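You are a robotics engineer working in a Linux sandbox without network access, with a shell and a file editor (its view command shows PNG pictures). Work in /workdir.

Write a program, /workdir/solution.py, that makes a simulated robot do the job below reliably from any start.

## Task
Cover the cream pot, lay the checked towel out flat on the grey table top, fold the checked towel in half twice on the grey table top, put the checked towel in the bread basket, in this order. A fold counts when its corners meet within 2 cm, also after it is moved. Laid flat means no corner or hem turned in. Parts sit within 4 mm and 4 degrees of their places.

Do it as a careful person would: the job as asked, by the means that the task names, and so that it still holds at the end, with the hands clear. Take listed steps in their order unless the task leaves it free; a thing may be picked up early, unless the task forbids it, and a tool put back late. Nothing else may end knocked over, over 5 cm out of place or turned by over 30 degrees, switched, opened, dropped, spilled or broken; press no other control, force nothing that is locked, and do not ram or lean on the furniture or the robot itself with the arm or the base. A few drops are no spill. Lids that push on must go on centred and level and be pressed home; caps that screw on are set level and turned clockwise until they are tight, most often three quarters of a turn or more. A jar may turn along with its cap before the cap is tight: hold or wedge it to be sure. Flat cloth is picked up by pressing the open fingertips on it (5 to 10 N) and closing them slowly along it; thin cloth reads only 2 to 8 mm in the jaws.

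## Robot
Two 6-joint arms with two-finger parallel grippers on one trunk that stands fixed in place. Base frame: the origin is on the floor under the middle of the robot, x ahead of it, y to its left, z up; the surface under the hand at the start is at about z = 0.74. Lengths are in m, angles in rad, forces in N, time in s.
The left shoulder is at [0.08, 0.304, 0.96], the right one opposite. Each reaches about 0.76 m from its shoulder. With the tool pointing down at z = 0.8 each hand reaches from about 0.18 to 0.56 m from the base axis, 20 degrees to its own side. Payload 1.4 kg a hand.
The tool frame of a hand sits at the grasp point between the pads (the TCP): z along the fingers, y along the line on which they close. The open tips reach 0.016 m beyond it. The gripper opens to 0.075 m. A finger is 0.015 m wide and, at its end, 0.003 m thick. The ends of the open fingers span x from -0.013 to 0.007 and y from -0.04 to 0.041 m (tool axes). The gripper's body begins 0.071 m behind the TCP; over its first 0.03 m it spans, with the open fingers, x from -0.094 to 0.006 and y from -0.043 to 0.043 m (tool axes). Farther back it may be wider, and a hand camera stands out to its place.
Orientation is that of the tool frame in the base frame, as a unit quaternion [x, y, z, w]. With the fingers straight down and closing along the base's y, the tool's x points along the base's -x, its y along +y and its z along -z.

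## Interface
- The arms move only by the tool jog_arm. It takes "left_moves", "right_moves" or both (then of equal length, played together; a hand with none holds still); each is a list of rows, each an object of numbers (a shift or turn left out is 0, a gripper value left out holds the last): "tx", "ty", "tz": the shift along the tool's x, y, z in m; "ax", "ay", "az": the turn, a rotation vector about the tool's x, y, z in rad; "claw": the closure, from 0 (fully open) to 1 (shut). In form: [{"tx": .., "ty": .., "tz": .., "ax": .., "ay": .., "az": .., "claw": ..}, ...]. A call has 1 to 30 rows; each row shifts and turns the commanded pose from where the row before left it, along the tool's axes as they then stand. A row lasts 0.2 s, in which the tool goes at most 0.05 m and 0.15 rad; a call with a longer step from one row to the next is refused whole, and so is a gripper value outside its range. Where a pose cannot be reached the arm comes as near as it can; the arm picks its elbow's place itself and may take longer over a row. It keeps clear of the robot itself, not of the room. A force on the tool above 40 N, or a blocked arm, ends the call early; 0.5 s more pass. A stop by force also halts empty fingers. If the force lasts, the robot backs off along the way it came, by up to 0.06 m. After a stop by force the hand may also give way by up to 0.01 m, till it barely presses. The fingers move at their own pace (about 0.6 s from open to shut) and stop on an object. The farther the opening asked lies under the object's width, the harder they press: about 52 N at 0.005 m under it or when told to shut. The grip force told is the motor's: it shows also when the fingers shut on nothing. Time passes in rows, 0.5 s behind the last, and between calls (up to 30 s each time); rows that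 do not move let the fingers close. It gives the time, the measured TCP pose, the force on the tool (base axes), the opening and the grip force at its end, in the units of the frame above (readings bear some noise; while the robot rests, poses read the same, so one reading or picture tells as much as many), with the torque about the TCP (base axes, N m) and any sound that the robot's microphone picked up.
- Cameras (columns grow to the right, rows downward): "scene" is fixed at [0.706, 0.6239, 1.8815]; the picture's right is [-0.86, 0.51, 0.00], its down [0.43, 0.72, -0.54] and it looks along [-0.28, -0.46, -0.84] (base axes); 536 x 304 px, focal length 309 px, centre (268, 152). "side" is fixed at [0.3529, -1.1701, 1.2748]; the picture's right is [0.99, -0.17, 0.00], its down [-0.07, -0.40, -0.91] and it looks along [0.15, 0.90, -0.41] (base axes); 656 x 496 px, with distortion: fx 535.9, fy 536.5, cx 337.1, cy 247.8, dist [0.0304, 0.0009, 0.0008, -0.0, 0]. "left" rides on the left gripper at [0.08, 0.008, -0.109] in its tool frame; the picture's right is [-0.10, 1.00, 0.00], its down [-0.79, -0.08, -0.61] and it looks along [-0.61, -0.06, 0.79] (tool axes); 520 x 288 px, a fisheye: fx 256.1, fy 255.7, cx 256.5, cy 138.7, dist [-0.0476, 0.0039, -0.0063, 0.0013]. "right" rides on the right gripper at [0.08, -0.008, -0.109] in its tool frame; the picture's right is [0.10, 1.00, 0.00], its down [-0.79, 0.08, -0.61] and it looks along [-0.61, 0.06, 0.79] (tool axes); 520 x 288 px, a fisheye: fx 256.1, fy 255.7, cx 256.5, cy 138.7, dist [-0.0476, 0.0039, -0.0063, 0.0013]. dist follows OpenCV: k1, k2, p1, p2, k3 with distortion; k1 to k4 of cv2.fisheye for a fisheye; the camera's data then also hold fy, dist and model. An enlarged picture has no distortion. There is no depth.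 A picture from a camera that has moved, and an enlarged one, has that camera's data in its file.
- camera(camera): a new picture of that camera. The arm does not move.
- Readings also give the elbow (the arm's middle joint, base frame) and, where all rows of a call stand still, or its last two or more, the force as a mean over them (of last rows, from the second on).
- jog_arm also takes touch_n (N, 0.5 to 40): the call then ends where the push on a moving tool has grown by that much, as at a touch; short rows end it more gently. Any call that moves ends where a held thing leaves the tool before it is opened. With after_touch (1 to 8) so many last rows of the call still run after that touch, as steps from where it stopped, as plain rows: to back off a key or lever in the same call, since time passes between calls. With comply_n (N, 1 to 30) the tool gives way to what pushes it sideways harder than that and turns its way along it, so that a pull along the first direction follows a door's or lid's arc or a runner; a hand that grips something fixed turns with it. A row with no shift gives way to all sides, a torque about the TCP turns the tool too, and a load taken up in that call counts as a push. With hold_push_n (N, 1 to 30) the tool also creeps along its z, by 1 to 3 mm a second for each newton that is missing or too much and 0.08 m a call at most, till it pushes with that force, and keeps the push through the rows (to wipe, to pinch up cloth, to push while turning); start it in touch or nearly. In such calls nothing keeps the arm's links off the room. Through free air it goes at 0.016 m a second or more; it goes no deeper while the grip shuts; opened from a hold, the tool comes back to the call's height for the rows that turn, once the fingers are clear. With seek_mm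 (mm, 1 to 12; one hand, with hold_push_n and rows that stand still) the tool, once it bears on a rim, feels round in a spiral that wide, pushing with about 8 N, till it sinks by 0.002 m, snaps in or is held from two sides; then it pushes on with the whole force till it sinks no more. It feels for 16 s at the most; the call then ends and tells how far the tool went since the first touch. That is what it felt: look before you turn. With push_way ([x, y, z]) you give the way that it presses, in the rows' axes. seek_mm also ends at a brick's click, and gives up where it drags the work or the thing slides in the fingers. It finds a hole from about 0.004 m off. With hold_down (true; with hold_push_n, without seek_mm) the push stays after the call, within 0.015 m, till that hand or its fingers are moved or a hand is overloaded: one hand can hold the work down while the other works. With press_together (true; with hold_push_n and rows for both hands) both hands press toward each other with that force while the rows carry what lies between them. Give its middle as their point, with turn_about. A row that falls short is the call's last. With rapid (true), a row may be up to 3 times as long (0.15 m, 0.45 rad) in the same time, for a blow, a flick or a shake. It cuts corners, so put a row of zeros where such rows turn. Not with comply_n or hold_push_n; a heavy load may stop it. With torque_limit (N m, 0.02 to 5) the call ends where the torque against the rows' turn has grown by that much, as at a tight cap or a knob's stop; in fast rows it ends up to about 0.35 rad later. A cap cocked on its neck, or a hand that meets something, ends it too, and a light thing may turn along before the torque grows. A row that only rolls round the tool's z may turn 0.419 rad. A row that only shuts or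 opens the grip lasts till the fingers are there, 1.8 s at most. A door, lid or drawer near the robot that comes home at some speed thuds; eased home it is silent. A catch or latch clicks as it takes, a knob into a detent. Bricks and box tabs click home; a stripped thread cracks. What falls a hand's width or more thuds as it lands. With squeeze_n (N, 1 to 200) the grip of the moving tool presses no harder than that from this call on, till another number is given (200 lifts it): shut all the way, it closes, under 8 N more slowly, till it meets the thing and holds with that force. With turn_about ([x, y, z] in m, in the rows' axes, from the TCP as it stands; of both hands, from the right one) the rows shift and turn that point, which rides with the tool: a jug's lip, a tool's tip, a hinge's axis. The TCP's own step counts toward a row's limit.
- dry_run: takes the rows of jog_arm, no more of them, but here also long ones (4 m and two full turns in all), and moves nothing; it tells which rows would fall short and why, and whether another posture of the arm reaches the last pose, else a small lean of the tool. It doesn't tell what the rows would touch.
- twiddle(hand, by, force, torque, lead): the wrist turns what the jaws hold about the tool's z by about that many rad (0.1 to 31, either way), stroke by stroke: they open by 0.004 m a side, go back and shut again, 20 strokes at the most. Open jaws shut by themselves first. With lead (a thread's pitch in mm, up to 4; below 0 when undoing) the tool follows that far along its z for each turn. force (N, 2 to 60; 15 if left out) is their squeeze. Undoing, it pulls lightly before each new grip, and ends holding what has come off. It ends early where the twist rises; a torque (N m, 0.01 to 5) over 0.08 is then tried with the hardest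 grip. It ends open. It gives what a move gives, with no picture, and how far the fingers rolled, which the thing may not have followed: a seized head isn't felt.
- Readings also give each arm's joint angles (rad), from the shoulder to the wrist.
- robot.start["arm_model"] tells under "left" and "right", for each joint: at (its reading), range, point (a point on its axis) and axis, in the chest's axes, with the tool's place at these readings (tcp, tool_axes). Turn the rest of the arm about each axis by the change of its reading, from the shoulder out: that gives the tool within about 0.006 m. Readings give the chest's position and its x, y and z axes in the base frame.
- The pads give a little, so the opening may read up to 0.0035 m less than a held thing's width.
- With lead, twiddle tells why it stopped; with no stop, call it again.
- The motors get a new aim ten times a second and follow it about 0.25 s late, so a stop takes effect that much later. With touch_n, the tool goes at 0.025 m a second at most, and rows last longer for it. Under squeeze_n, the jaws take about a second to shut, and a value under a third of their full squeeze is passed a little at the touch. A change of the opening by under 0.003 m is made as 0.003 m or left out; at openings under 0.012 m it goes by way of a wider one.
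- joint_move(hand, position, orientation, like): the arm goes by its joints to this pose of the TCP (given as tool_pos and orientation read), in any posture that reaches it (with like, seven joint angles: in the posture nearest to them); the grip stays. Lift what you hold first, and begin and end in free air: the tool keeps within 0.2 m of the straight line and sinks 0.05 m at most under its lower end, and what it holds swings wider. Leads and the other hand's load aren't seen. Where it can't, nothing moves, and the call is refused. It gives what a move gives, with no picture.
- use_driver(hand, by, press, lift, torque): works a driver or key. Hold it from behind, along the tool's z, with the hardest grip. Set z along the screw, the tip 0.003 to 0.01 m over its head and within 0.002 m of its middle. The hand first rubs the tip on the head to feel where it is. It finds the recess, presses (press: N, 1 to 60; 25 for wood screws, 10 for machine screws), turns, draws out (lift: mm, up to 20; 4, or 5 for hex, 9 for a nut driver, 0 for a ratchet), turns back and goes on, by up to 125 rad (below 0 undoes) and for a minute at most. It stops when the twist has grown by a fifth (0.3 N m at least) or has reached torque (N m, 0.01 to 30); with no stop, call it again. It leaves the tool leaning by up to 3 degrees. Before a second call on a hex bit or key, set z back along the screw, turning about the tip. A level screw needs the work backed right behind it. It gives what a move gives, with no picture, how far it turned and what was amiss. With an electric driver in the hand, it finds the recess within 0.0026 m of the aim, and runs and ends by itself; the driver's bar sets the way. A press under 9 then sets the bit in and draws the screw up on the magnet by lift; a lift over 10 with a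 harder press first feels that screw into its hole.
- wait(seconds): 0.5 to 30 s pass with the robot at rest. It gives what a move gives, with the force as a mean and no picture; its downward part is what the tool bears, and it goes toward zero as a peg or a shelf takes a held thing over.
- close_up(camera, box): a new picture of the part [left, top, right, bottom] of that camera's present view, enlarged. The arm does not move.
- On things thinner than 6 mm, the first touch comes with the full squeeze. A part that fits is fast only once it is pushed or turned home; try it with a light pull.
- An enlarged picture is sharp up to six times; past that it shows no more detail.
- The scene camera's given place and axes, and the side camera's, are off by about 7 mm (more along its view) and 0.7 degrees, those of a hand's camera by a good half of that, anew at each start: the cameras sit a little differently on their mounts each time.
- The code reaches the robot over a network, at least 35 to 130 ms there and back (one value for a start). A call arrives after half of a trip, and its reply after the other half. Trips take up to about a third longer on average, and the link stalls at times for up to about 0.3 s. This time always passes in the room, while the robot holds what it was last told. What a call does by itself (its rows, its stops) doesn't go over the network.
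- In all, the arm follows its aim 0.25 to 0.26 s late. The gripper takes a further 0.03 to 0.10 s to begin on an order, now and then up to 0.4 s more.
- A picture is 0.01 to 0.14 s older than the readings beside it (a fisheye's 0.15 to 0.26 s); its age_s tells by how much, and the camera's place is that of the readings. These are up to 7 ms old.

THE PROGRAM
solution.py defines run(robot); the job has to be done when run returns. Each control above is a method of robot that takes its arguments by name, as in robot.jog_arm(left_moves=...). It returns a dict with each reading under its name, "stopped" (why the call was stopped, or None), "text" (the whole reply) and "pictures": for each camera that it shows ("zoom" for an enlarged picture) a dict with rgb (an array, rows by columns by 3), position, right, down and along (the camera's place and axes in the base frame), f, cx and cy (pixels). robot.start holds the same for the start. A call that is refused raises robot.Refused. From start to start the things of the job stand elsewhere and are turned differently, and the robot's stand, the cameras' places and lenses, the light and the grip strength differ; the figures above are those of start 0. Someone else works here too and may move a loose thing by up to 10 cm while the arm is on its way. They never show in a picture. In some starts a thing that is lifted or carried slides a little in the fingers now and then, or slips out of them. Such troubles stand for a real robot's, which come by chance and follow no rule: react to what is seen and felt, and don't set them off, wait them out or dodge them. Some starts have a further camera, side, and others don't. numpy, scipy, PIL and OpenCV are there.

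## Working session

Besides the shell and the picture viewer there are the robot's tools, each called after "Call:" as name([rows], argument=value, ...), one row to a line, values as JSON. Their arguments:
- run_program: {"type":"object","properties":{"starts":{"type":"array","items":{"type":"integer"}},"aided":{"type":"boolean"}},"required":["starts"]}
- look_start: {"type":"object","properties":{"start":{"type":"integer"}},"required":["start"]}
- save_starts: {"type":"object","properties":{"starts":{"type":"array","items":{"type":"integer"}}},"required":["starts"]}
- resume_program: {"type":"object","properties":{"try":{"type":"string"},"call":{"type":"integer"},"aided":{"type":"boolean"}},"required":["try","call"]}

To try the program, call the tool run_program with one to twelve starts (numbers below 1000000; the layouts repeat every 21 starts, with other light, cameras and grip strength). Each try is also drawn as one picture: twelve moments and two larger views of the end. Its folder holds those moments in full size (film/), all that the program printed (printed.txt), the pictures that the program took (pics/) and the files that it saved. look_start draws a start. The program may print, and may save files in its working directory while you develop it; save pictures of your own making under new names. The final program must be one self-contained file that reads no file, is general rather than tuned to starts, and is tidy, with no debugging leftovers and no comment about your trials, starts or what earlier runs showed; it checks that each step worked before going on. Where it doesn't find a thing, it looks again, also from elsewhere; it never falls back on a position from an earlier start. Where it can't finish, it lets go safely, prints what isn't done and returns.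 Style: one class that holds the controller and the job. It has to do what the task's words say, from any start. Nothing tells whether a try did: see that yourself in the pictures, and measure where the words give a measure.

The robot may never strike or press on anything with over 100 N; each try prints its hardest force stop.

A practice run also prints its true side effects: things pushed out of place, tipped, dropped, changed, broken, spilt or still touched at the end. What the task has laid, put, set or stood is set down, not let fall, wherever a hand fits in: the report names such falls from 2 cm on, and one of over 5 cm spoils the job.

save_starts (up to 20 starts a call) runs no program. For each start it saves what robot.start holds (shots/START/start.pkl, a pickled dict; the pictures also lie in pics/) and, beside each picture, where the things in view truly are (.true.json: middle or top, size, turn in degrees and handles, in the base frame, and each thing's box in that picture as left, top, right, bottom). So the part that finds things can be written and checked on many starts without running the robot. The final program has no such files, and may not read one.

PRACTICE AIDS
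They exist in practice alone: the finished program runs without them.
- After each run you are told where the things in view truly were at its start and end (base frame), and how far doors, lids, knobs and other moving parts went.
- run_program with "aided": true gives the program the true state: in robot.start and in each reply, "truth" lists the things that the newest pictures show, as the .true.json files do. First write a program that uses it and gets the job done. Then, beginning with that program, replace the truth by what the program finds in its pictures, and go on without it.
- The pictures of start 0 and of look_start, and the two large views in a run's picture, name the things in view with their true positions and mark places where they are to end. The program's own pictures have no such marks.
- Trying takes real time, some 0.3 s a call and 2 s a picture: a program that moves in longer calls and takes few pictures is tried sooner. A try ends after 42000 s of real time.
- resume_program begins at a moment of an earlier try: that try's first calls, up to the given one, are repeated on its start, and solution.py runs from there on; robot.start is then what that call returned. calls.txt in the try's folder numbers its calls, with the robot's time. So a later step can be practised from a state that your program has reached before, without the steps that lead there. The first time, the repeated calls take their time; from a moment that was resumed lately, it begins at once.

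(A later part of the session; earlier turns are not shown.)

```bash
cd /workdir; cat src/40_towel.py
```

```text
    # ------------------------------------------------------------------ handling cloth

    def grasp_place(self, hand, point, along, leeway=1.2):
        """The place on the table whose jaws close most nearly across a direction, with little lean; None if out of reach."""
        outward = bearing(point - SHOULDER[hand][:2])
        choices = []
        for offset, flip, lean in itertools.product(np.arange(-12, 13) * 0.1, (0, np.pi), np.arange(-12, 19) * 0.05):
            roll = wrap(bearing(along) + flip + offset - outward)
            cost = 2 * abs(offset) + 0.7 * abs(lean) + 0.1 * abs(roll) + max(abs(roll) - 1.6, 0)
            if abs(offset) <= leeway and abs(roll) < JOINT_HIGH[5] + 0.3:
                choices.append((cost, outward + roll, lean))
        for _, heading, lean in sorted(choices):
            if all(self.orientation(hand, place_at(point, height, heading, lean), 0) is not None for height in (-0.035, 0.04)):
                return place_at(point, 0, heading, lean)
        return None

    def hover(self, places, width):
        """Bring the open hands over their places on the table."""
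        if any(place is None for place in places.values()):
            raise RuntimeError("the towel lies out of reach")
        self.move({hand: [self.raised(hand), shifted(place, rise=0.11), shifted(place, rise=0.02)] for hand, place in places.items()},
                  claw=1 - width / FULL_OPENING)

    def press(self, places, within=0.0025, tries=2):
        """Set the fingertips down on the table from just over their places."""
        self.settle(places, within, tries)
        # The soft arm slides outward as it presses, so it aims a little toward its shoulder.
        self.nudge({hand: np.r_[0.005 * unit(SHOULDER[hand][:2] - place[:2]), -0.03] for hand, place in places.items()})

    def bear(self, paths, claw=None):
        """Follow poses while the fingertips press on the table with a steady force."""
        down = np.mean([-UP @ path[0][1] for path in paths.values()], 0)
        self.follow(paths, claw, hold_push_n=8, push_way=unit(down).tolist())

    def unevenness(self, hand):
        """Which fingertip bears the load, from -1 to 1 along the line on which they close."""
        force, torque = (np.array(self.state[hand + key]) @ self.reading(hand)[1] for key in ("_force", "_ft_torque"))
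        return np.clip((torque[0] + FINGERTIP[2] * force[1]) / min(force[2], -3) / (self.opening(hand) / 2 + 0.002), -1, 1)

    def level(self, hands):
        """Roll the pressing hands till both fingertips bear."""
        rolls = dict.fromkeys(hands, 0.0)
        for _ in range(4):
            paths = {}
            for hand, roll in rolls.items():
                position, axes = self.aimed[hand]
                rolled = axes @ turn([roll, 0, 0])
                paths[hand] = [(position + (axes - rolled) @ FINGERTIP, rolled)] * 2
            self.bear(paths)
            rolls = {hand: -0.016 * self.unevenness(hand) for hand in hands}
            if max(map(abs, rolls.values())) < 0.007:
                return

    def gather(self, places, width, rise):
        """Shut the pressing fingertips and lift them. Tells whether they caught cloth."""
        closure = 1 - width / FULL_OPENING
        try:
            self.bear({hand: [self.aimed[hand]] * 3 for hand in places}, [closure, closure, 1])
            self.move({hand: [shifted(place, rise=rise)] for hand, place in places.items()}, pace=0.02)
        except RuntimeError:
            return False
        self.note("pinched", {hand: round(self.opening(hand), 4) for hand in places})
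        return all(map(self.holds, places))

    def pinch(self, hand, place, width=FULL_OPENING):
        self.hover({hand: place}, width)
        self.press({hand: place})
        return self.gather({hand: place}, width, 0.05)

    def holds(self, hand):
        return 0.0011 < self.opening(hand) < 0.025

    def check_hold(self, hands):
        if not all(map(self.holds, hands)):
            raise RuntimeError("the towel has slipped from the jaws")

    def can_take(self, hand, corner):
        return self.grasp_place(hand, corner.tip + INSET * corner.inward, corner.inward, 0.9) is not None

    def take_corner(self, hand, corner):
        """Look at a corner from close by and pinch it."""
        for inset in (INSET, 0.024, 0.03):
            place = self.grasp_place(hand, corner.tip + inset * corner.inward, corner.inward)
            if place is None:
                break
            self.move({hand: [self.raised(hand), shifted(place, rise=0.13)]}, claw=0, rest=2)
            corner = self.same_corner(self.towel_in([self.look(hand, WIDE_BOX)]), corner)
            self.note("corner", hand, corner.tip, round(corner.likeness, 2))
            if self.pinch(hand, self.grasp_place(hand, corner.tip + inset * corner.inward, corner.inward), 2 * inset + 0.01):
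                self.backward[hand] = corner.inward @ way(self.place[hand][3]) < 0
                return
        raise RuntimeError("the jaws do not catch the corner")

    def take_hem(self, hem):
        """Pinch both corners of a hem, the first giving slack for the second."""
        first = max(HANDS, key=lambda hand: norm(hem.corners[hand].tip - SHOULDER[hand][:2]))
        second = OTHER[first]
        self.take_corner(first, hem.corners[first])
        self.move({first: [shifted(self.place[first], 0.025 * unit(hem.corners[second].tip - hem.corners[first].tip), -0.02)]})
        self.take_corner(second, hem.corners[second])
        self.check_hold(HANDS)

    def let_go(self, hands, gap=0.045):
        """Open the jaws and draw the fingers back off the cloth."""
        self.settle(hands, 0.004, 1)
        self.note("setting", *hands)
        self.grip(hands, gap)
        backs = {hand: -0.045 * self.orientation(hand, self.place[hand])[:, 2] for hand in hands}
        self.move({hand: [shifted(self.place[hand], back[:2], back[2] + rise) for rise in (0, 0.06)] for hand, back in backs.items()}, pace=0.025)

    def give_up_hold(self, hand):
        """Open the jaws and take the hand away, first from the trunk if it is near."""
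        self.grip([hand], FULL_OPENING)
        if self.place[hand][0] < 0.24:
            self.nudge({hand: np.array([0.03, 0, 0.01])})
        self.park(hand)

    def set_down(self, hand):
        """Lower what a hand trails onto the free part of the table and leave it there."""
        aside = np.clip(self.on_table(self.place[hand])[1], self.basket_edge + 0.15, TABLE_HALF[1] - 0.08)
        self.move({hand: [self.station(hand, LANE, aside, 0.03)]})
        self.let_go([hand], 0.06)
        self.park(hand)

    def recover(self):
        """After a setback: set down on the table what the hands hold, and take them clear."""
        holder = next((hand for hand in HANDS if self.holds(hand) and self.place[hand][2] > TABLE_Z + 0.08), None)
        for hand in HANDS:
            if hand != holder:
                self.give_up_hold(hand)
        if holder:
            self.trail_out(holder, CORNER_HANG)
            self.set_down(holder)

    # ------------------------------------------------------------------ laying the towel out flat

    def span_places(self, ahead, centre, height, apart, trailing=0.0):
        """Places of both hands with the towel between them; its corners point inward, or by an angle toward the robot."""
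        places = {}
        for hand in HANDS:
            place = self.station(hand, ahead, centre + apart / 2 * SIDE[hand], height, SIDE[hand] * (np.pi * self.backward[hand] - np.pi / 2 - trailing))
            # The wrists reach high up only with the fingers leaning forward.
            place[4:] = np.interp(height, [0.1, 0.39], [0, 0.55]) * way(self.table_turn - place[3])
            places[hand] = place
        return places

    def stretch(self, most=0.6):
        """Hang the towel between the hands and draw them apart till it is taut, or so far at most. Returns how far apart they are."""
        def distance():
            return norm(self.fingertips("left") - self.fingertips("right"))

        centre = min(self.centre, self.on_table(np.array([0.4, 0.1]))[1])
        apart = np.clip(distance() - 0.02, 0.26, most - 0.04)
        ends = self.span_places(-0.13, centre, 0.38, apart)
        middle = (self.place["left"][:2] + self.place["right"][:2] + ends["left"][:2] + ends["right"][:2]) / 4
        line = unit(unit(self.place["left"][:2] - self.place["right"][:2]) + across(way(self.table_turn)))
        self.move({hand: [place_at(middle + apart / 2 * SIDE[hand] * line, 0.24, (self.place[hand][3] + ends[hand][3]) / 2), ends[hand]]
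                   for hand in HANDS}, pace=0.04)
        with contextlib.suppress(RuntimeError):
            self.move({hand: [place] for hand, place in self.span_places(-0.13, centre, 0.38, most).items()}, pace=0.012, touch_n=9)
        self.check_hold(HANDS)
        self.note("stretched", round(distance(), 3))
        return distance()

    def lay(self, apart, course, yaws=(0, 0)):
        """Swing the towel, hanging between both hands, through (ahead, height) pairs, one to a row; yaws are for the hands low and high."""
        centre = min(self.centre, TABLE_HALF[1] - 0.035 - apart / 2)
        steps = [self.span_places(ahead, centre, height, apart - 0.01, np.interp(height, [0.04, 0.15], yaws)) for ahead, height in course]
        self.move({hand: [steps[0][hand]] for hand in HANDS}, pace=0.03, rest=5)
        self.check_hold(HANDS)
        self.note("hanging")
        self.move({hand: [step[hand] for step in steps[1:]] for hand in HANDS}, pace=0.148, rest=1, rapid=True)
        self.check_hold(HANDS)

    def lay_toward(self, apart):
        """Draw the hanging towel toward the robot, so that its lower hem stays behind and lies free."""
        self.lay(apart, [(self.board_edge - 0.013, 0.335), (-0.09, 0.29), (-0.19, 0.2), (-0.25, 0.11), (-0.25, 0.03)])

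    def lay_away(self, apart, hang=HEM_HANG, yaws=(0.75, 0.6)):
        """Swing the hanging towel toward the robot and, while it trails, lay it out up to the board."""
        end = self.board_edge - 0.036
        back = max(end - 0.232, self.abreast(0.225))
        swing = [(0.24, hang + 0.08), (0.14, hang + 0.08), (0, hang + 0.08), (0.02, hang + 0.055), (0.06, hang - 0.03), (0.11, 0.55 * hang), (0.165, 0.3 * hang)]
        self.lay(apart, [(back + ahead, height) for ahead, height in swing] + [(end - 0.04, 0.045), (end - 0.018, 0.036), (end, 0.03)], yaws)

    def trail_out(self, hand, hang):
        """Lift the towel, which hangs by so much from one hand, and trail it out along the table to that hand's side."""
        side, limit = SIDE[hand], TABLE_HALF[1] - 0.04
        tail = np.clip(self.on_table(np.array([0.4, -0.18 * side]))[1], self.basket_edge + 0.08, limit - 0.05)
        head = min(tail + 0.48 * side, limit)
        height = np.sqrt(max((hang - 0.04)**2 - (head - tail)**2, 0.08**2))
        self.move({hand: [np.r_[self.place[hand][:2], max(self.place[hand][2], TABLE_Z + 0.3), self.place[hand][3:]],
                          self.station(hand, LANE, tail + 0.1 * side, hang + 0.03), self.station(hand, LANE, tail, hang + 0.03),
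                          self.station(hand, LANE, tail + 0.08 * side, hang - 0.025), self.station(hand, LANE, head, height)]})
        return head

    def draw_out(self, hand, hang):
        """Trail the towel out with one hand and find its tail with the other."""
        other = OTHER[hand]
        head = self.trail_out(hand, hang)
        self.check_hold([hand])
        self.move({other: [self.station(other, LANE - 0.08, head - 0.44 * SIDE[hand], 0.3, 0)]}, claw=0, rest=2)
        towel = self.towel_in([self.look(other, WIDE_BOX)])
        self.note("shot", "tail")
        return self.outermost(towel, towel.points, SIDE[other] * across(way(self.table_turn)))

    def take_heap(self, hand, towel):
        """Pinch the towel somewhere near its middle."""
        for aside in (0.05, -0.05, 0):
            towel = self.towel_in([self.view_down(hand, towel.points.mean(0))])
            depth = ndimage.distance_transform_edt(towel.mask)[towel.mask] * CELL
            points = towel.points[depth > min(0.045, 0.8 * depth.max())]
            point = points[norm(points - towel.points.mean(0) - [0, aside]).argmin()]
            if self.pinch(hand, self.grasp_place(hand, point, point - SHOULDER[hand][:2])):
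                return
        raise RuntimeError("the jaws do not catch the towel")

    def take_any_corner(self, towel, doubt):
        """Take a corner that shows, or else draw the towel out till one does. Returns the hand that has it."""
        def nearer(point):
            return "left" if point[1] > -0.02 else "right"

        corners = [corner for corner in towel.corners if corner.likeness > 0.3 + doubt and self.can_take(nearer(corner.tip), corner)]
        corner = max(corners, key=lambda corner: corner.likeness, default=None)
        hand = nearer(corner.tip if corner else towel.points.mean(0) + [0, 0.1])
        self.park(OTHER[hand])
        if corner is None:
            self.take_heap(hand, towel)
            corner = self.draw_out(hand, HEAP_HANG)
            self.set_down(hand)
            hand = OTHER[hand]
        self.take_corner(hand, corner)
        return hand

    def take_apex(self, apart):
        """Lay down the towel that hangs by its diagonal, and move the left hand on to the corner a long hem from the right hand."""
        self.lay_away(apart, DIAGONAL_HANG, (0, 0))
        self.let_go(["left"])
        self.move({"left": [self.raised("left"), self.station("left", -0.24, self.on_table(self.place["right"])[1] + 0.5, 0.28, -1.2)]}, claw=0, rest=2)
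        towel = self.towel_in([self.look("left", WIDE_BOX)])
        self.note("shot", "apex")
        beyond = towel.points[norm(towel.points - self.place["right"][:2]) > 0.34]
        if not len(beyond):
            raise RuntimeError("the towel's corner is not in view")
        self.take_corner("left", self.same_corner(towel, self.outermost(towel, beyond, -way(self.table_turn - 0.35))))

    def open_up(self, hand):
        """From a corner in a hand, change holds till a long hem is stretched between both. Returns how far apart they are."""
        for _ in range(3):
            self.give_up_hold(OTHER[hand])
            self.take_corner(OTHER[hand], self.draw_out(hand, CORNER_HANG))
            hand, apart = OTHER[hand], self.stretch()
            # The tail is mostly the opposite corner, even where a deep grip makes the span short.
            for longest in (HEM_SPAN - 0.015, MOST_SPAN, MOST_SPAN):
                if apart < longest:
                    break
                self.take_apex(apart)
                hand, apart = "left", self.stretch()
            if LEAST_SPAN < apart < MOST_SPAN:
                return apart
        raise RuntimeError("the towel does not open")

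    def long_hems(self, towel):
        """Pairs of corners between which a long hem lies on top, the likeliest first."""
        hems = []
        for pair in itertools.combinations(towel.corners, 2):
            left, right = sorted(pair, key=lambda corner: -self.on_table(corner.tip)[1])
            length, along = norm(left.tip - right.tip), unit(left.tip - right.tip)
            inward = across(along) * np.sign(across(along) @ (left.inward + right.inward))
            strip = np.linspace(left.tip - 0.04 * along, right.tip + 0.04 * along, 30) + 0.025 * inward
            aligned = (on_map(towel.weave * towel.mask, strip) * np.exp(-4j * bearing(along))).real.mean()
            score = aligned - 4 * abs(length - TOWEL_LONG) + 0.15 * (left.likeness + right.likeness)
            if score > 0.3 and -0.11 < length - TOWEL_LONG < 0.03 and self.can_take("left", left) and self.can_take("right", right):
                hems.append(SimpleNamespace(score=score, corners={"left": left, "right": right}, far=inward @ way(self.table_turn) < 0,
                                            clean=min(left.likeness, right.likeness) > 0.3 and length > TOWEL_LONG - 0.03))
        return sorted(hems, key=lambda hem: -hem.score)

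    def is_flat(self, towel):
        box, gaps = self.rectangle_of(towel)
        sides = np.sort(norm(box[1:3] - box[:2]))
        self.note("flat?", round(towel.area, 3), sides, gaps, self.on_table(box)[:, 0])
        return towel.area > 0.98 and gaps.max() < 0.022 and (abs(sides - 0.012 - [TOWEL_SHORT, TOWEL_LONG]) < 0.02).all()

    def flatten(self):
        """Lay the towel toward the robot, which frees its far hem, and out again by that hem, till it lies flat."""
        swings, setbacks = 1, 0
        for _ in range(20):
            towel = self.find_towel()
            self.note("laid")
            if self.is_flat(towel):
                return towel
            hems = self.long_hems(towel) if setbacks < 2 else []
            ready = [hem for hem in hems if hem.far and hem.clean and (swings == 0 or swings < 3 and towel.area > 0.85)]
            self.note("ROUND", round(towel.area, 2), [(round(hem.score, 2), hem.far, hem.clean) for hem in hems], [round(c.likeness, 2) for c in towel.corners])
            try:
                if hems:
                    self.take_hem((ready or hems)[0])
                    hand, apart = "right", self.stretch(HEM_SPAN)
                else:
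                    hand, apart = self.take_any_corner(towel, 0.4 * setbacks), 0.0
                if apart < LEAST_SPAN:
                    ready, apart = [], self.open_up(hand)
                self.note("LAY", round(apart, 3), "away" if ready else "toward")
                (self.lay_away if ready else self.lay_toward)(apart)
                self.let_go(HANDS)
                # Hems on a towel that shows only half its size may be those of two layers.
                swings, setbacks = (swings + 1) * bool(ready), (setbacks + 1) * (bool(hems) and towel.area < 0.56)
            except SETBACKS as setback:
                self.note("TROUBLE", setback)
                setbacks += 1
                self.recover()
        raise RuntimeError("the towel does not lie flat")
```

```bash
cd /workdir; cat src/35_lid.py src/50_fold.py src/devtail.py tmp/base.py tmp/e8.py
```

```text
    # ------------------------------------------------------------------ covering the pot

    def inspect_pot(self, hand):
        """Look at the pot and its lid from three sides and measure their poses. Tells whether both were found."""
        views, middle = [], (self.pot + self.lid)[:3] / 2
        for swing in (-0.6, 0.6, 0):
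            self.regard(hand, middle, 0.13, swing)
            views.append(self.look_at(hand, middle, 0.07 + norm(self.pot[:2] - self.lid[:2]) * 0.6))
        pot, lid = self.blue_things(views)
        if lid is None:
            return False
        if lid[2] < POT_RIM:
            (pot, pot_fits), (lid, lid_fits) = self.fit_round(views, POT, pot, 0.001), self.fit_round(views, LID, lid, 0.2)
            lid_fits *= lid[2] < POT_RIM - 0.025
        else:
            pot = self.pot if norm(self.pot[:2] - pot[:2]) < 0.04 else pot
            (lid, lid_fits), pot_fits = self.fit_round(views, LID_ON_POT, pot, 0.2), 1
        self.note("inspected", pot, lid, round(pot_fits, 2), round(lid_fits, 2))
        if min(pot_fits, lid_fits) > 0.6 and abs(pot[2] - POT_RIM) < 0.012 and norm(lid[3:]) < 0.5:
            self.pot, self.lid = pot, lid
            return True
        return False

    def covered(self):
        return norm(self.lid[:2] - self.pot[:2]) < 0.013 and abs(self.lid[2] - self.pot[2]) < 0.007 and norm(self.lid[3:]) < 0.07

    def knob_place(self, hand, lid, lean, back=0.0):
        """The place at which the pads close on the knob, with the fingers leaning by so much against the lid's axis."""
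        heading = bearing(lid[:2] - SHOULDER[hand][:2])
        place = np.r_[lid[:3] + turn([*lid[3:], 0]) @ (KNOB * UP), heading, lean - lid[3:] @ across(way(heading)), lid[3:] @ way(heading)]
        place[:3] += axes_at(place) @ [0.004, 0, 0.01 - back]
        return place

    def take_lid(self, hand):
        """Grip the lid by its knob and lift it. Returns the fingers' lean against it and its place in the tool's axes."""
        for _ in range(3):
            demands = ((self.lid, 4), (self.pot + [0, 0, 0.02, 0, 0], 2))
            lean = min(np.arange(0.5, 1.01, 0.025), key=lambda lean: lean + sum(
                weight * (self.orientation(hand, self.knob_place(hand, pose, lean - 0.025), 0) is None) for pose, weight in demands))
            place = self.knob_place(hand, self.lid, lean, 0.04)
            self.move({hand: [shifted(place, rise=0.03), place]}, pace=0.03, claw=0.3)
            self.settle([hand])
            view = self.look_at(hand, self.lid, 0.08)
            lid, fits = self.fit_round([view], LID if self.lid[2] < POT_RIM - 0.015 else LID_ON_POT, self.lid, 0.02)
            self.note("lid near", lid, round(fits, 2), round(lean, 2))
            # The towel may hide the rim from here; then it is enough that the knob shows where it was.
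            if fits < 0.7 and self.blue_in(view, 0.27)[silhouette(view, round_body(LID[-2:], self.lid))].mean() > 0.7:
                break
            moved = norm(lid[:3] - self.lid[:3])
            if fits < 0.7 or moved > 0.03:
                raise RuntimeError("the lid is not where it was")
            self.lid = lid
            if moved < 0.008:
                break
        self.move({hand: [self.knob_place(hand, self.lid, lean)]}, pace=0.012)
        self.settle([hand], 0.0015)
        self.grip([hand], 0)
        self.note("lid grip", self.opening(hand), self.fingertips(hand) - self.place[hand][:3])
        position, axes = self.pose(hand)
        self.lift([hand], 0.03, pace=0.015)
        if not 0.016 < self.opening(hand) < 0.025:
            raise RuntimeError("the jaws do not hold the knob")
        return lean, (self.lid[:3] - position) @ axes * [1, 0, 1]

    def set_lid(self, hand, lean, held, bias):
        """Measure the lid in the jaws, hold it over the pot, measure the pot under it and ease it down."""
        def place_for(point):
            place = np.r_[point, bearing(point - SHOULDER[hand]), lean, 0]
            axes = self.orientation(hand, place)
            place[:3] += (axes_at(place) if axes is None else axes) @ (FINGERTIP - held)
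            return place

        def held_pose():
            position, axes = self.pose(hand)
            return np.r_[position + axes @ held, 0, 0]

        aside = across(unit(self.pot[:2] - SHOULDER[hand][:2]))
        place = place_for(self.pot[:3] + np.r_[np.copysign(0.095, aside @ (self.lid - self.pot)[:2]) * aside, 0.03])
        self.move({hand: [shifted(self.place[hand], rise=max(place[2] - self.place[hand][2], 0)), place]}, pace=0.03, rest=2)
        lid, fits = self.fit_round([self.look_at(hand, held_pose(), 0.06)], LID_IN_HAND, held_pose(), 0.02)
        self.note("lid held", lid, round(fits, 2), (lid - held_pose())[:3] @ self.pose(hand)[1])
        if fits < 0.5 or self.opening(hand) < 0.01:
            raise RuntimeError("the lid has slipped")
        held = held + (lid - held_pose())[:3] @ self.pose(hand)[1]
        for _ in range(3):
            seat = place_for(self.pot[:3] + np.r_[bias, 0])
            self.move({hand: [shifted(seat, rise=0.037), shifted(seat, rise=0.027)]}, pace=0.02)
            self.settle([hand], 0.001, 2)
            pot, fits = self.fit_round([self.look_at(hand, self.pot, 0.065)], POT, self.pot, 0.001, 0.001, round_body(LID, held_pose()))
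            self.note("pot near", pot, round(fits, 2), (pot - self.pot)[:3] * 1000)
            moved = norm(pot - self.pot)
            if fits < (0.5 if moved > 0.005 else 0.1):
                raise RuntimeError("the pot is not where it was")
            self.pot = pot
            if moved < 0.005:
                break
        seat = place_for(self.pot[:3] + np.r_[bias, 0])
        for rise in (0.023, 0.02, 0.016, 0.012, 0.009, 0.006, 0.003, 0, -0.003):
            self.place[hand] = shifted(seat, rise=rise)
            self.settle([hand], 0, 1)
            self.note("lid down", (self.fingertips(hand) - seat[:3]) * 1000)
            if rise < 0.005 and self.fingertips(hand)[2] > self.place[hand][2] + 0.0045:
                break
        self.lid = self.pot.copy()

    def cover_pot(self):
        bias, home = np.zeros(2), None
        for _ in range(8):
            hand = min(HANDS, key=lambda hand: norm(self.lid[:3] - SHOULDER[hand]))
            self.park(OTHER[hand])
            if not self.inspect_pot(hand):
                self.search_pot(hand)
                continue
            if self.covered():
                return self.park(hand)
            if self.lid[2] > POT_RIM - 0.015:
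                # A lid that catches on the rim has to go toward its low side.
                bias = bias / 2 - 0.002 * unit(across(self.lid[3:]))
            else:
                home = self.lid
            try:
                self.set_lid(hand, *self.take_lid(hand), bias)
            except RuntimeError as setback:
                self.note("TROUBLE lid", setback)
                if self.holds(hand):
                    self.lid = self.lid if home is None else home
                    self.move({hand: [shifted(self.knob_place(hand, self.lid, self.place[hand][4]), rise=rise) for rise in (0.08, 0.002)]}, pace=0.02)
            self.take_stock(hand)
            self.grip([hand], 0.05)
            back = -0.04 * axes_at(self.place[hand])[:, 2]
            self.move({hand: [shifted(self.place[hand], back[:2], back[2] + 0.005)]}, pace=0.02)
        raise RuntimeError("the lid does not sit on the pot")

    def search_pot(self, hand):
        """Look for the pot and its lid from higher up and all round where they were."""
        views = [self.look("scene")]
        for swing in (-0.7, 0, 0.7):
            self.regard(hand, self.pot[:3], 0.2, swing)
            views.append(self.look(hand))
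        pot, lid = self.blue_things(views)
        if lid is not None:
            self.pot, self.lid = pot, lid


    # ------------------------------------------------------------------ folding the towel and putting it away

    def frame_of(self, towel):
        """The middle of the rectangle round the towel, and the steps from there to its far and its left side."""
        box = self.rectangle_of(towel)[0]
        ahead, aside = sorted((box[1:3] - box[:2]) / 2, key=lambda step: -abs(unit(step) @ way(self.table_turn)))
        return box.mean(0), ahead * np.sign(ahead @ way(self.table_turn)), aside * np.sign(aside @ across(way(self.table_turn)))

    @staticmethod
    def reach_of(towel, point, direction):
        """How far the cloth goes on from a point in a direction."""
        offsets = towel.points - point
        return (offsets[abs(offsets @ across(direction)) < 0.02] @ direction).max()

    @staticmethod
    def course(origin, direction, heading, steps):
        """Places along a line, from rows of the distance, the height and the fingers' backward slant."""
        back = -direction @ np.c_[way(heading), across(way(heading))]
        return [place_at(origin + distance * direction, height, heading, *(slant * back)) for distance, height, slant in steps]

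    def trail(self, courses, gap=0.035):
        """Lift the cloth clear of the table, trail it out along its course and let it go."""
        self.move({hand: [np.r_[self.place[hand][:2], course[0][2], self.place[hand][3:]]] for hand, course in courses.items()}, pace=0.03)
        self.note("shot2", "lifted")
        self.move({hand: course[:1] for hand, course in courses.items()}, pace=0.03, rest=4)
        self.check_hold(courses)
        self.note("shot2", "hangs")
        self.move({hand: course[1:] for hand, course in courses.items()}, pace=0.02, rest=1)
        self.check_hold(courses)
        self.note("shot2", "down")
        self.let_go(courses, gap)

    @staticmethod
    def phase_of(blue, mask, point, direction):
        """The swing of a map's blueness with the checks along a direction, near a point, as a complex number."""
        offsets = GRID[mask] - point[:2]
        weights = np.exp(-(norm(offsets) / 0.035)**2) + 1e-12
        swing = blue[mask] - np.average(blue[mask], weights=weights)
        return np.average(swing * np.exp(-2j * np.pi * (offsets @ direction) / CHECK), weights=weights)

    def pinch_crease(self, towel, points, direction, width):
        """Pinch up the towel's middle line, across a direction, near some points. It runs between two rows of checks."""
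        def miss(blue, mask, point):
            return -np.angle(self.phase_of(blue, mask, point, direction) / border) * CHECK / (2 * np.pi)

        def press_miss(hand):
            view = self.look(hand)
            blue, seen = self.mapped(view, self.blueness(view), self.fingertips(hand)[2])
            return miss(blue, seen & towel.mask, self.fingertips(hand))

        blue = towel.colours @ [-1, 0, 1]
        line = np.linspace(*np.array([*points.values()])[[0, -1]], 7)
        border = 1j * np.sign(sum(self.phase_of(blue, towel.mask, point, direction).imag for point in line))
        self.note("aim", {hand: round(1000 * miss(blue, towel.mask, point), 1) for hand, point in points.items()})
        places = {hand: self.grasp_place(hand, point + miss(blue, towel.mask, point) * direction, across(direction), 0.15)
                  for hand, point in points.items()}
        self.hover(places, width)
        unsure = places
        for tries_left in range(3, -1, -1):
            self.press(unsure, 0.0012, 3)
            misses = {hand: press_miss(hand) for hand in unsure}
            self.note("misses", {hand: round(1000 * off, 1) for hand, off in misses.items()})
            unsure = {hand: shifted(places[hand], off * direction) for hand, off in misses.items() if abs(off) > 0.003}
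            if not unsure or not tries_left:
                break
            places.update(unsure)
            self.nudge({hand: 0.045 * UP for hand in unsure}, 0.025)
            self.move({hand: [shifted(place, rise=0.02)] for hand, place in unsure.items()})
        self.level(places)
        if not self.gather(places, width, 0.03):
            raise RuntimeError("the jaws do not catch the crease")
        self.note("ridge", *places)

    def fold_lengthwise(self, towel):
        """Pinch up the middle of both short hems and trail the two halves out, one on the other. Returns the strip."""
        middle, ahead, aside = self.frame_of(towel)
        points = {}
        for hand in HANDS:
            outward = SIDE[hand] * unit(aside)
            hem = towel.points[(towel.points - middle) @ outward > norm(aside) - 0.05]
            level = middle + np.percentile((hem - middle) @ unit(ahead), [3, 97]).mean() * unit(ahead)
            points[hand] = level + (self.reach_of(towel, level, outward) - 0.015) * outward
        self.pinch_crease(towel, points, unit(ahead), 0.05)
        apart = norm(self.fingertips("left") - self.fingertips("right"))
        travel = min(0.23, -0.03 - self.abreast(0.29))
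        centre = np.clip(self.on_table(np.array([0.4, 0.0]))[1], self.basket_edge + 0.29, 0.33)
        steps = ((0, 0.172, 0), (0, 0.147, 0), (travel - 0.125, 0.102, 0.18), (travel - 0.028, 0.045, 0.54), (travel, 0.022, 0.6))
        self.trail({hand: self.course(self.spot(-0.03, centre + apart / 2 * SIDE[hand]), -way(self.table_turn),
                                      self.table_turn + np.pi / 2 * np.sign(self.place[hand][3] - self.table_turn), steps) for hand in HANDS})
        return self.checked(self.overlook(centre), TOWEL_LONG, TOWEL_SHORT / 2)

    def fold_across(self, towel):
        """Pinch up the strip's middle and draw both ends up over the table's left edge, which keeps them from turning under."""
        middle, ahead, aside = self.frame_of(towel)
        middle = middle + unit(ahead) * (self.reach_of(towel, middle, unit(ahead)) - self.reach_of(towel, middle, -unit(ahead))) / 2
        self.park("right")
        self.pinch_crease(towel, {"left": middle}, unit(aside), FULL_OPENING)
        lane = max(-0.19, self.abreast(0.33))
        travel = max(0.3, TABLE_HALF[1] - self.on_table(np.array([0.4, 0.08]))[1])
        steps = ((-0.06, 0.25, 0), (-0.06, 0.1, 0), (0.02, 0.08, 0.2), (0.14, 0.04, 0.5), (travel, 0.022, 0.6))
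        self.trail({"left": self.course(self.spot(lane, TABLE_HALF[1]), -across(way(self.table_turn)), self.table_turn, steps)})
        return self.checked(self.overlook(TABLE_HALF[1] - travel + 0.08), TOWEL_LONG / 2, TOWEL_SHORT / 2)

    def checked(self, towel, long, short):
        """Pass a folded towel on if it is no bigger than it should be: a layer whose corner is off stands out."""
        box = self.rectangle_of(towel)[0]
        excess = np.sort(norm(box[1:3] - box[:2])) - [short, long]
        self.note("folded", towel, excess)
        if excess.max() > 0.05 or excess.min() < -0.02:
            raise RuntimeError("the corners of the fold do not meet")
        return towel

    def scoop(self, towel):
        """Slide the right hand's lower finger under the last crease and shut the jaws on all four layers."""
        middle, ahead, aside = self.frame_of(towel)
        inward = unit(aside)
        crease = middle - inward * self.reach_of(towel, middle, -inward)
        start = place_at(crease - 0.003 * inward - 0.018 * unit(ahead), 0.018, bearing(ahead), 0, 1.1)
        self.move({"right": [self.raised("right"), shifted(start, rise=0.1), shifted(start, rise=0.02)]}, claw=0.47)
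        self.settle(["right"], 0.0025, 2)
        self.nudge({"right": -0.026 * UP})
        self.nudge({"right": np.r_[0.052 * inward, 0]}, 0.005, touch_n=18)
        self.grip(["right"], 0)
        self.note("scooped", self.opening("right"))
        self.move({"right": [shifted(self.place["right"], rise=0.06), place_at(crease + 0.09 * inward, 0.15, start[3])]}, pace=0.025)

    def put_in_basket(self, towel):
        """Take the folded towel by its crease and draw it over the basket's far rim onto its floor."""
        self.park("left")
        self.confirm_basket()
        self.scoop(towel)
        along = way(self.basket[2])
        steps = ((-0.04, 0.25, 0), (-0.04, 0.21, 0), (0.03, 0.198, 0.1), (0.095, 0.158, 0.3), (0.135, 0.1, 0.4), (0.16, 0.07, 0.4), (0.222, 0.03, 0.4))
        self.trail({"right": self.course(self.basket[:2] + BASKET_HALF[0] * along, -along, self.basket[2] - np.pi / 2, steps)}, 0.03)
        towel = self.checked(self.towel_in([self.view_down("right", self.basket, 0.22)]), TOWEL_LONG / 2, TOWEL_SHORT / 2)
        self.note("in basket", self.off_basket(towel.points).max())
        if self.off_basket(towel.points).max() > 0.01:
            raise RuntimeError("the towel does not lie in the basket")

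    def confirm_basket(self):
        """Look at the basket anew, since it may have been moved."""
        views = [self.look("scene")]
        for swing in (-0.6, 0.6, 0):
            self.regard("right", at_height(self.basket, TABLE_Z), 0.26, swing)
            views.append(self.look("right"))
        if not self.find_basket(views):
            raise RuntimeError("the basket is not to be seen")

    # ------------------------------------------------------------------ the whole job

    def lid_sits(self):
        hand = min(HANDS, key=lambda hand: norm(self.pot[:3] - SHOULDER[hand]))
        self.park(OTHER[hand])
        sits = self.inspect_pot(hand) and self.covered()
        self.park(hand)
        return sits

    def come_to_rest(self):
        """Lower whatever a hand still holds, let it go and take both hands clear."""
        for hand in HANDS:
            self.take_stock(hand)
            with contextlib.suppress(*SETBACKS):
                if self.holds(hand):
                    self.move({hand: [place_at(self.place[hand], 0.03, *self.place[hand][3:])]}, pace=0.02, touch_n=12)
            with contextlib.suppress(*SETBACKS):
                self.give_up_hold(hand)

    def work(self):
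        """Take the steps in their order, and start over where one goes wrong."""
        self.survey()
        for _ in range(5):
            self.done = 0
            self.cover_pot()
            self.done = 1
            self.note("COVERED")
            towel = self.flatten()
            self.done = 2
            self.note("FLAT")
            try:
                towel = self.fold_across(self.fold_lengthwise(towel))
                self.done = 3
                self.put_in_basket(towel)
                if self.lid_sits():
                    return
            except SETBACKS as setback:
                self.note("TROUBLE", setback)
                self.recover()
        raise RuntimeError("the towel does not come out neatly")

    def run(self):
        try:
            self.work()
            print("The job is done.")
        except (*SETBACKS, self.robot.Refused) as setback:
            self.come_to_rest()
            print(f"Not done: {', '.join(STEPS[self.done:])} ({setback}).")


# ======== development harness
import pickle, sys, time, traceback
np.set_printoptions(precision=3, suppress=True, linewidth=200)
class Logged:
    def __init__(s, robot):
        s._r = robot; s.start = robot.start; s.Refused = robot.Refused; s.log = [('start', {}, robot.start)]; s.th = {}; s.t0 = time.time(); s.t = 0
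        s.note(robot.start)
    def note(s, r):
        for t in r.get('truth', []): s.th[t['name']] = t
        s.t = r.get('time_s', s.t)
    def __getattr__(s, n):
        def f(**k):
            try: r = getattr(s._r, n)(**k)
            except s.Refused as e:
                s.say('REFUSED', n, list(k), str(e)[:200])
                if 'push_way' not in k: raise RuntimeError('refused')
                k.pop('push_way')
                try: r = getattr(s._r, n)(**k)
                except s.Refused: k.pop('hold_push_n'); r = getattr(s._r, n)(**k)
            s.log.append((n, k, r)); s.note(r)
            odd = [q + ': ' + str(v)[:150] for q, v in r.items() if 'reach' in q or q == 'stopped' and v or 'sound' in q or 'heard' in q]
            if odd: s.say('!!', *odd)
            return r
        return f
    def say(s, *a): print('[%d %.0fs %.0fr]' % (len(s.log) - 1, s.t, time.time() - s.t0), *a, flush=True)
    def towel(s, tag=''):
        t = s.th.get('checked towel')
        if t: s.say(tag, 'towel', np.array(t['own_corners']).tolist(), t['lies_open'], t['top_z']); return np.array(t['own_corners'])
def dev_zoom(J, cam, P, rad):
    if cam not in J.robot.start.get('pictures', {}): v = J.look(cam)
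    else: v = J.view_of(cam, J.robot.start['pictures'][cam])
    H, W = v['rgb'].shape[:2]; u = project(v, P); d = rad * v['f'] / norm(np.array(P) - v['position']); u = np.clip(u, 5, [W - 5, H - 5])
    return J.look(cam, [int(max(0, u[0] - d)), int(max(0, u[1] - d)), int(min(W, u[0] + d)), int(min(H, u[1] + d))])
def packed(log):
    pack = lambda p: {**p, 'rgb': cv2.imencode('.jpg', p['rgb'][..., ::-1], [cv2.IMWRITE_JPEG_QUALITY, 96, cv2.IMWRITE_JPEG_SAMPLING_FACTOR, cv2.IMWRITE_JPEG_SAMPLING_FACTOR_444])[1].tobytes()}
    return [(n, k, {**r, 'pictures': {c: pack(p) for c, p in r.get('pictures', {}).items()}}) for n, k, r in log]
def run(robot):
    out = sys.stdout; sys.stdout = open('out.txt', 'w'); R = Logged(robot)
    try: experiment(R)
    except Exception: traceback.print_exc(file=sys.stdout); print(traceback.format_exc()[-80:], file=out)
    finally: R.say('end'); sys.stdout.close(); sys.stdout = out; pickle.dump(packed(R.log), open('log.pkl', 'wb'))
LAYOUTS={0: [0.564, 0.436, 0.345, -0.363], 1: [0.595, 0.196, 0.45, -0.518], 2: [0.734, 0.29, 0.483, -0.496], 3: [0.275, 0.726, 0.716, 0.027], 4: [0.647, 0.035, 0.401, -0.687], 5: [0.607, 0.198, 0.441, -0.519], 6: [0.656, 0.304, 0.441, -0.395], 7: [0.681, 0.192, 0.45, -0.525], 8: [0.641, 0.042, 0.395, -0.688], 9: [0.695, 0.303, 0.41, -0.423], 10: [0.6, 0.283, 0.445, -0.453], 11: [0.622, 0.21, 0.439, -0.56], 12: [0.605, 0.341, 0.373, -0.436], 13: [0.579, 0.261, 0.391, -0.447], 14: [0.693, 0.396, 0.41, -0.324], 15: [0.497, 0.336, 0.304, -0.402], 16: [0.645, 0.432, 0.44, -0.322], 17: [0.695, 0.179, 0.441, -0.586], 18: [0.593, 0.278, 0.345, -0.514], 19: [0.643, 0.276, 0.379, -0.512], 20: [0.655, 0.297, 0.413, -0.448]}
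def layout(R):
    k=np.array(R.th['sour cream lid']['centre'][:2]+R.th['basket']['top'][:2]); return min(LAYOUTS,key=lambda s:norm(k-LAYOUTS[s]))
def setup(R):
    J=TowelJob(R)
    def note(*a):
        R.say(*a); th=R.th
        if a[0]=='table' and 'grey table top' in th: T=th['grey table top']; R.say('  ERR',(a[1]-np.r_[T['top'][:2],np.radians(T['yaw']+90)])*[1000,1000,57.3])
        if a[0]=='basket' and 'basket' in th: T=th['basket']; R.say('  ERR',(a[1]-np.r_[T['top'][:2],np.radians(T['yaw']+90)])*[1000,1000,57.3])
        if a[0] in('inspected','lid held') and 'sour cream lid' in th: R.say('  TRUE',th['sour cream pot']['centre'],th['sour cream lid']['centre'],th['sour cream lid']['tilt'])
        if a[0] in('hanging','laid','TROUBLE','shot','shot2'):
            P=at_height(J.spot(-0.17,J.centre),0.8)
            if a[0]=='shot2':
                H=[J.fingertips(h) for h in HANDS if J.holds(h)]; P=np.mean(H,0) if H else np.mean(fresh(J,R),0); P[2]=(P[2]+.74)/2
            dev_zoom(J,'side' if a[0] in('shot2','hanging') and 'side' in R.start['pictures'] and not(a[0]=='shot2' and P[1]<-.3 and P[1]*R.start['pictures']['side']['position'][1]>0) else 'scene',P,0.4 if a[0]!='shot2' else 0.25); R.towel()
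        if a[0]=='setting':
            for h in a[1:]: R.say(h,J.fingertips(h))
    J.note=note
    return J
def gaps(R,tag,pairs):
    C=R.towel(); R.say('GAP',tag,[((C[a]-C[b])*1000).round().tolist() for a,b in pairs])
def fresh(J,R):
    if not any(t['name']=='checked towel' for t in R.log[-1][2].get('truth',[])): J.look('scene')
    return np.array(R.th['checked towel']['own_corners'])
KEYS='joint_error base_error mount table_middle table_turn pot lid basket basket_edge board_edge centre'.split()
def keep(J): pickle.dump({k:getattr(J,k) for k in KEYS},open('job.pkl','wb'))
def restore(R):
    now=R.wait(seconds=0.5); R.camera(camera='scene'); t0=R.start['time_s']
    s=min(STATES,key=lambda s:min(abs(t-t0)+1000*norm(np.array(p)-now['left_tool_pos']) for t,p in STATES[s][2])); st,d,_=STATES[s]
    R.start={**st,'pictures':{c:{**p,'rgb':np.zeros(p['rgb'],np.uint8)} for c,p in st['pictures'].items()}}
    J=setup(R); J.__dict__.update(d); J.state=now; keep(J); pickle.dump(R.start,open('start.pkl','wb'))
    for h in HANDS: J.take_stock(h)
    R.say('restored',s); return J,s
class Late(Exception): pass
def pairs(C): return [((C[a]-C[b])*1000).round().astype(int).tolist() for a,b in ((0,3),(1,2),(0,1),(2,3))]
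def experiment(R):
    J=setup(R); R.say('layout',layout(R)); base=J.note
    def note(*a):
        if a[0]=='folded':
            towel=a[1]; C=fresh(J,R); R.say('FOLDED',round(towel.area,3),(a[2]*1000).round(1),'GAP',pairs(C))
            if J.off_basket(towel.points.mean(0))>0:
                m,ahead,aside=J.frame_of(towel)
                if towel.area>.4:
                    for h in HANDS: J.park(OTHER[h]); J.view_down(h,m+SIDE[h]*.75*aside,.14)
                else: J.park('right'); J.view_down('left',m,.17)
            dev_zoom(J,'scene',at_height(towel.points.mean(0),.75),.27 if towel.area>.4 else .17)
            return
        if a[0]=='ridge':
            for h in a[1:]: J.look(h)
            R.say('RIDGE',[round(J.opening(h),4) for h in a[1:]],[J.fingertips(h) for h in a[1:]]); R.towel(); return
        if a[0]=='shot2' and a[1]!='hangs': return
        if a[0]=='hanging': return
        base(*a)
        if a[0]=='flat?':
            C=fresh(J,R); R.say('  TRUE sides',(norm(C-np.roll(C,1,0))*1000).round(),'z',((C[:,2]-.74)*1000).round(),'x',(J.on_table(C)[:,0]*1000).round())
        if a[0]=='COVERED': keep(J)
        if a[0]=='ROUND' and R.t>LIMIT: raise Late()
    J.note=note
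    try:
        J.work(); R.say('DONE'); J.survey=lambda:None; J.cover_pot=lambda:None
        while R.t<LIMIT-200: J.work(); R.say('DONE')
    except Late: pass
LIMIT=620
```

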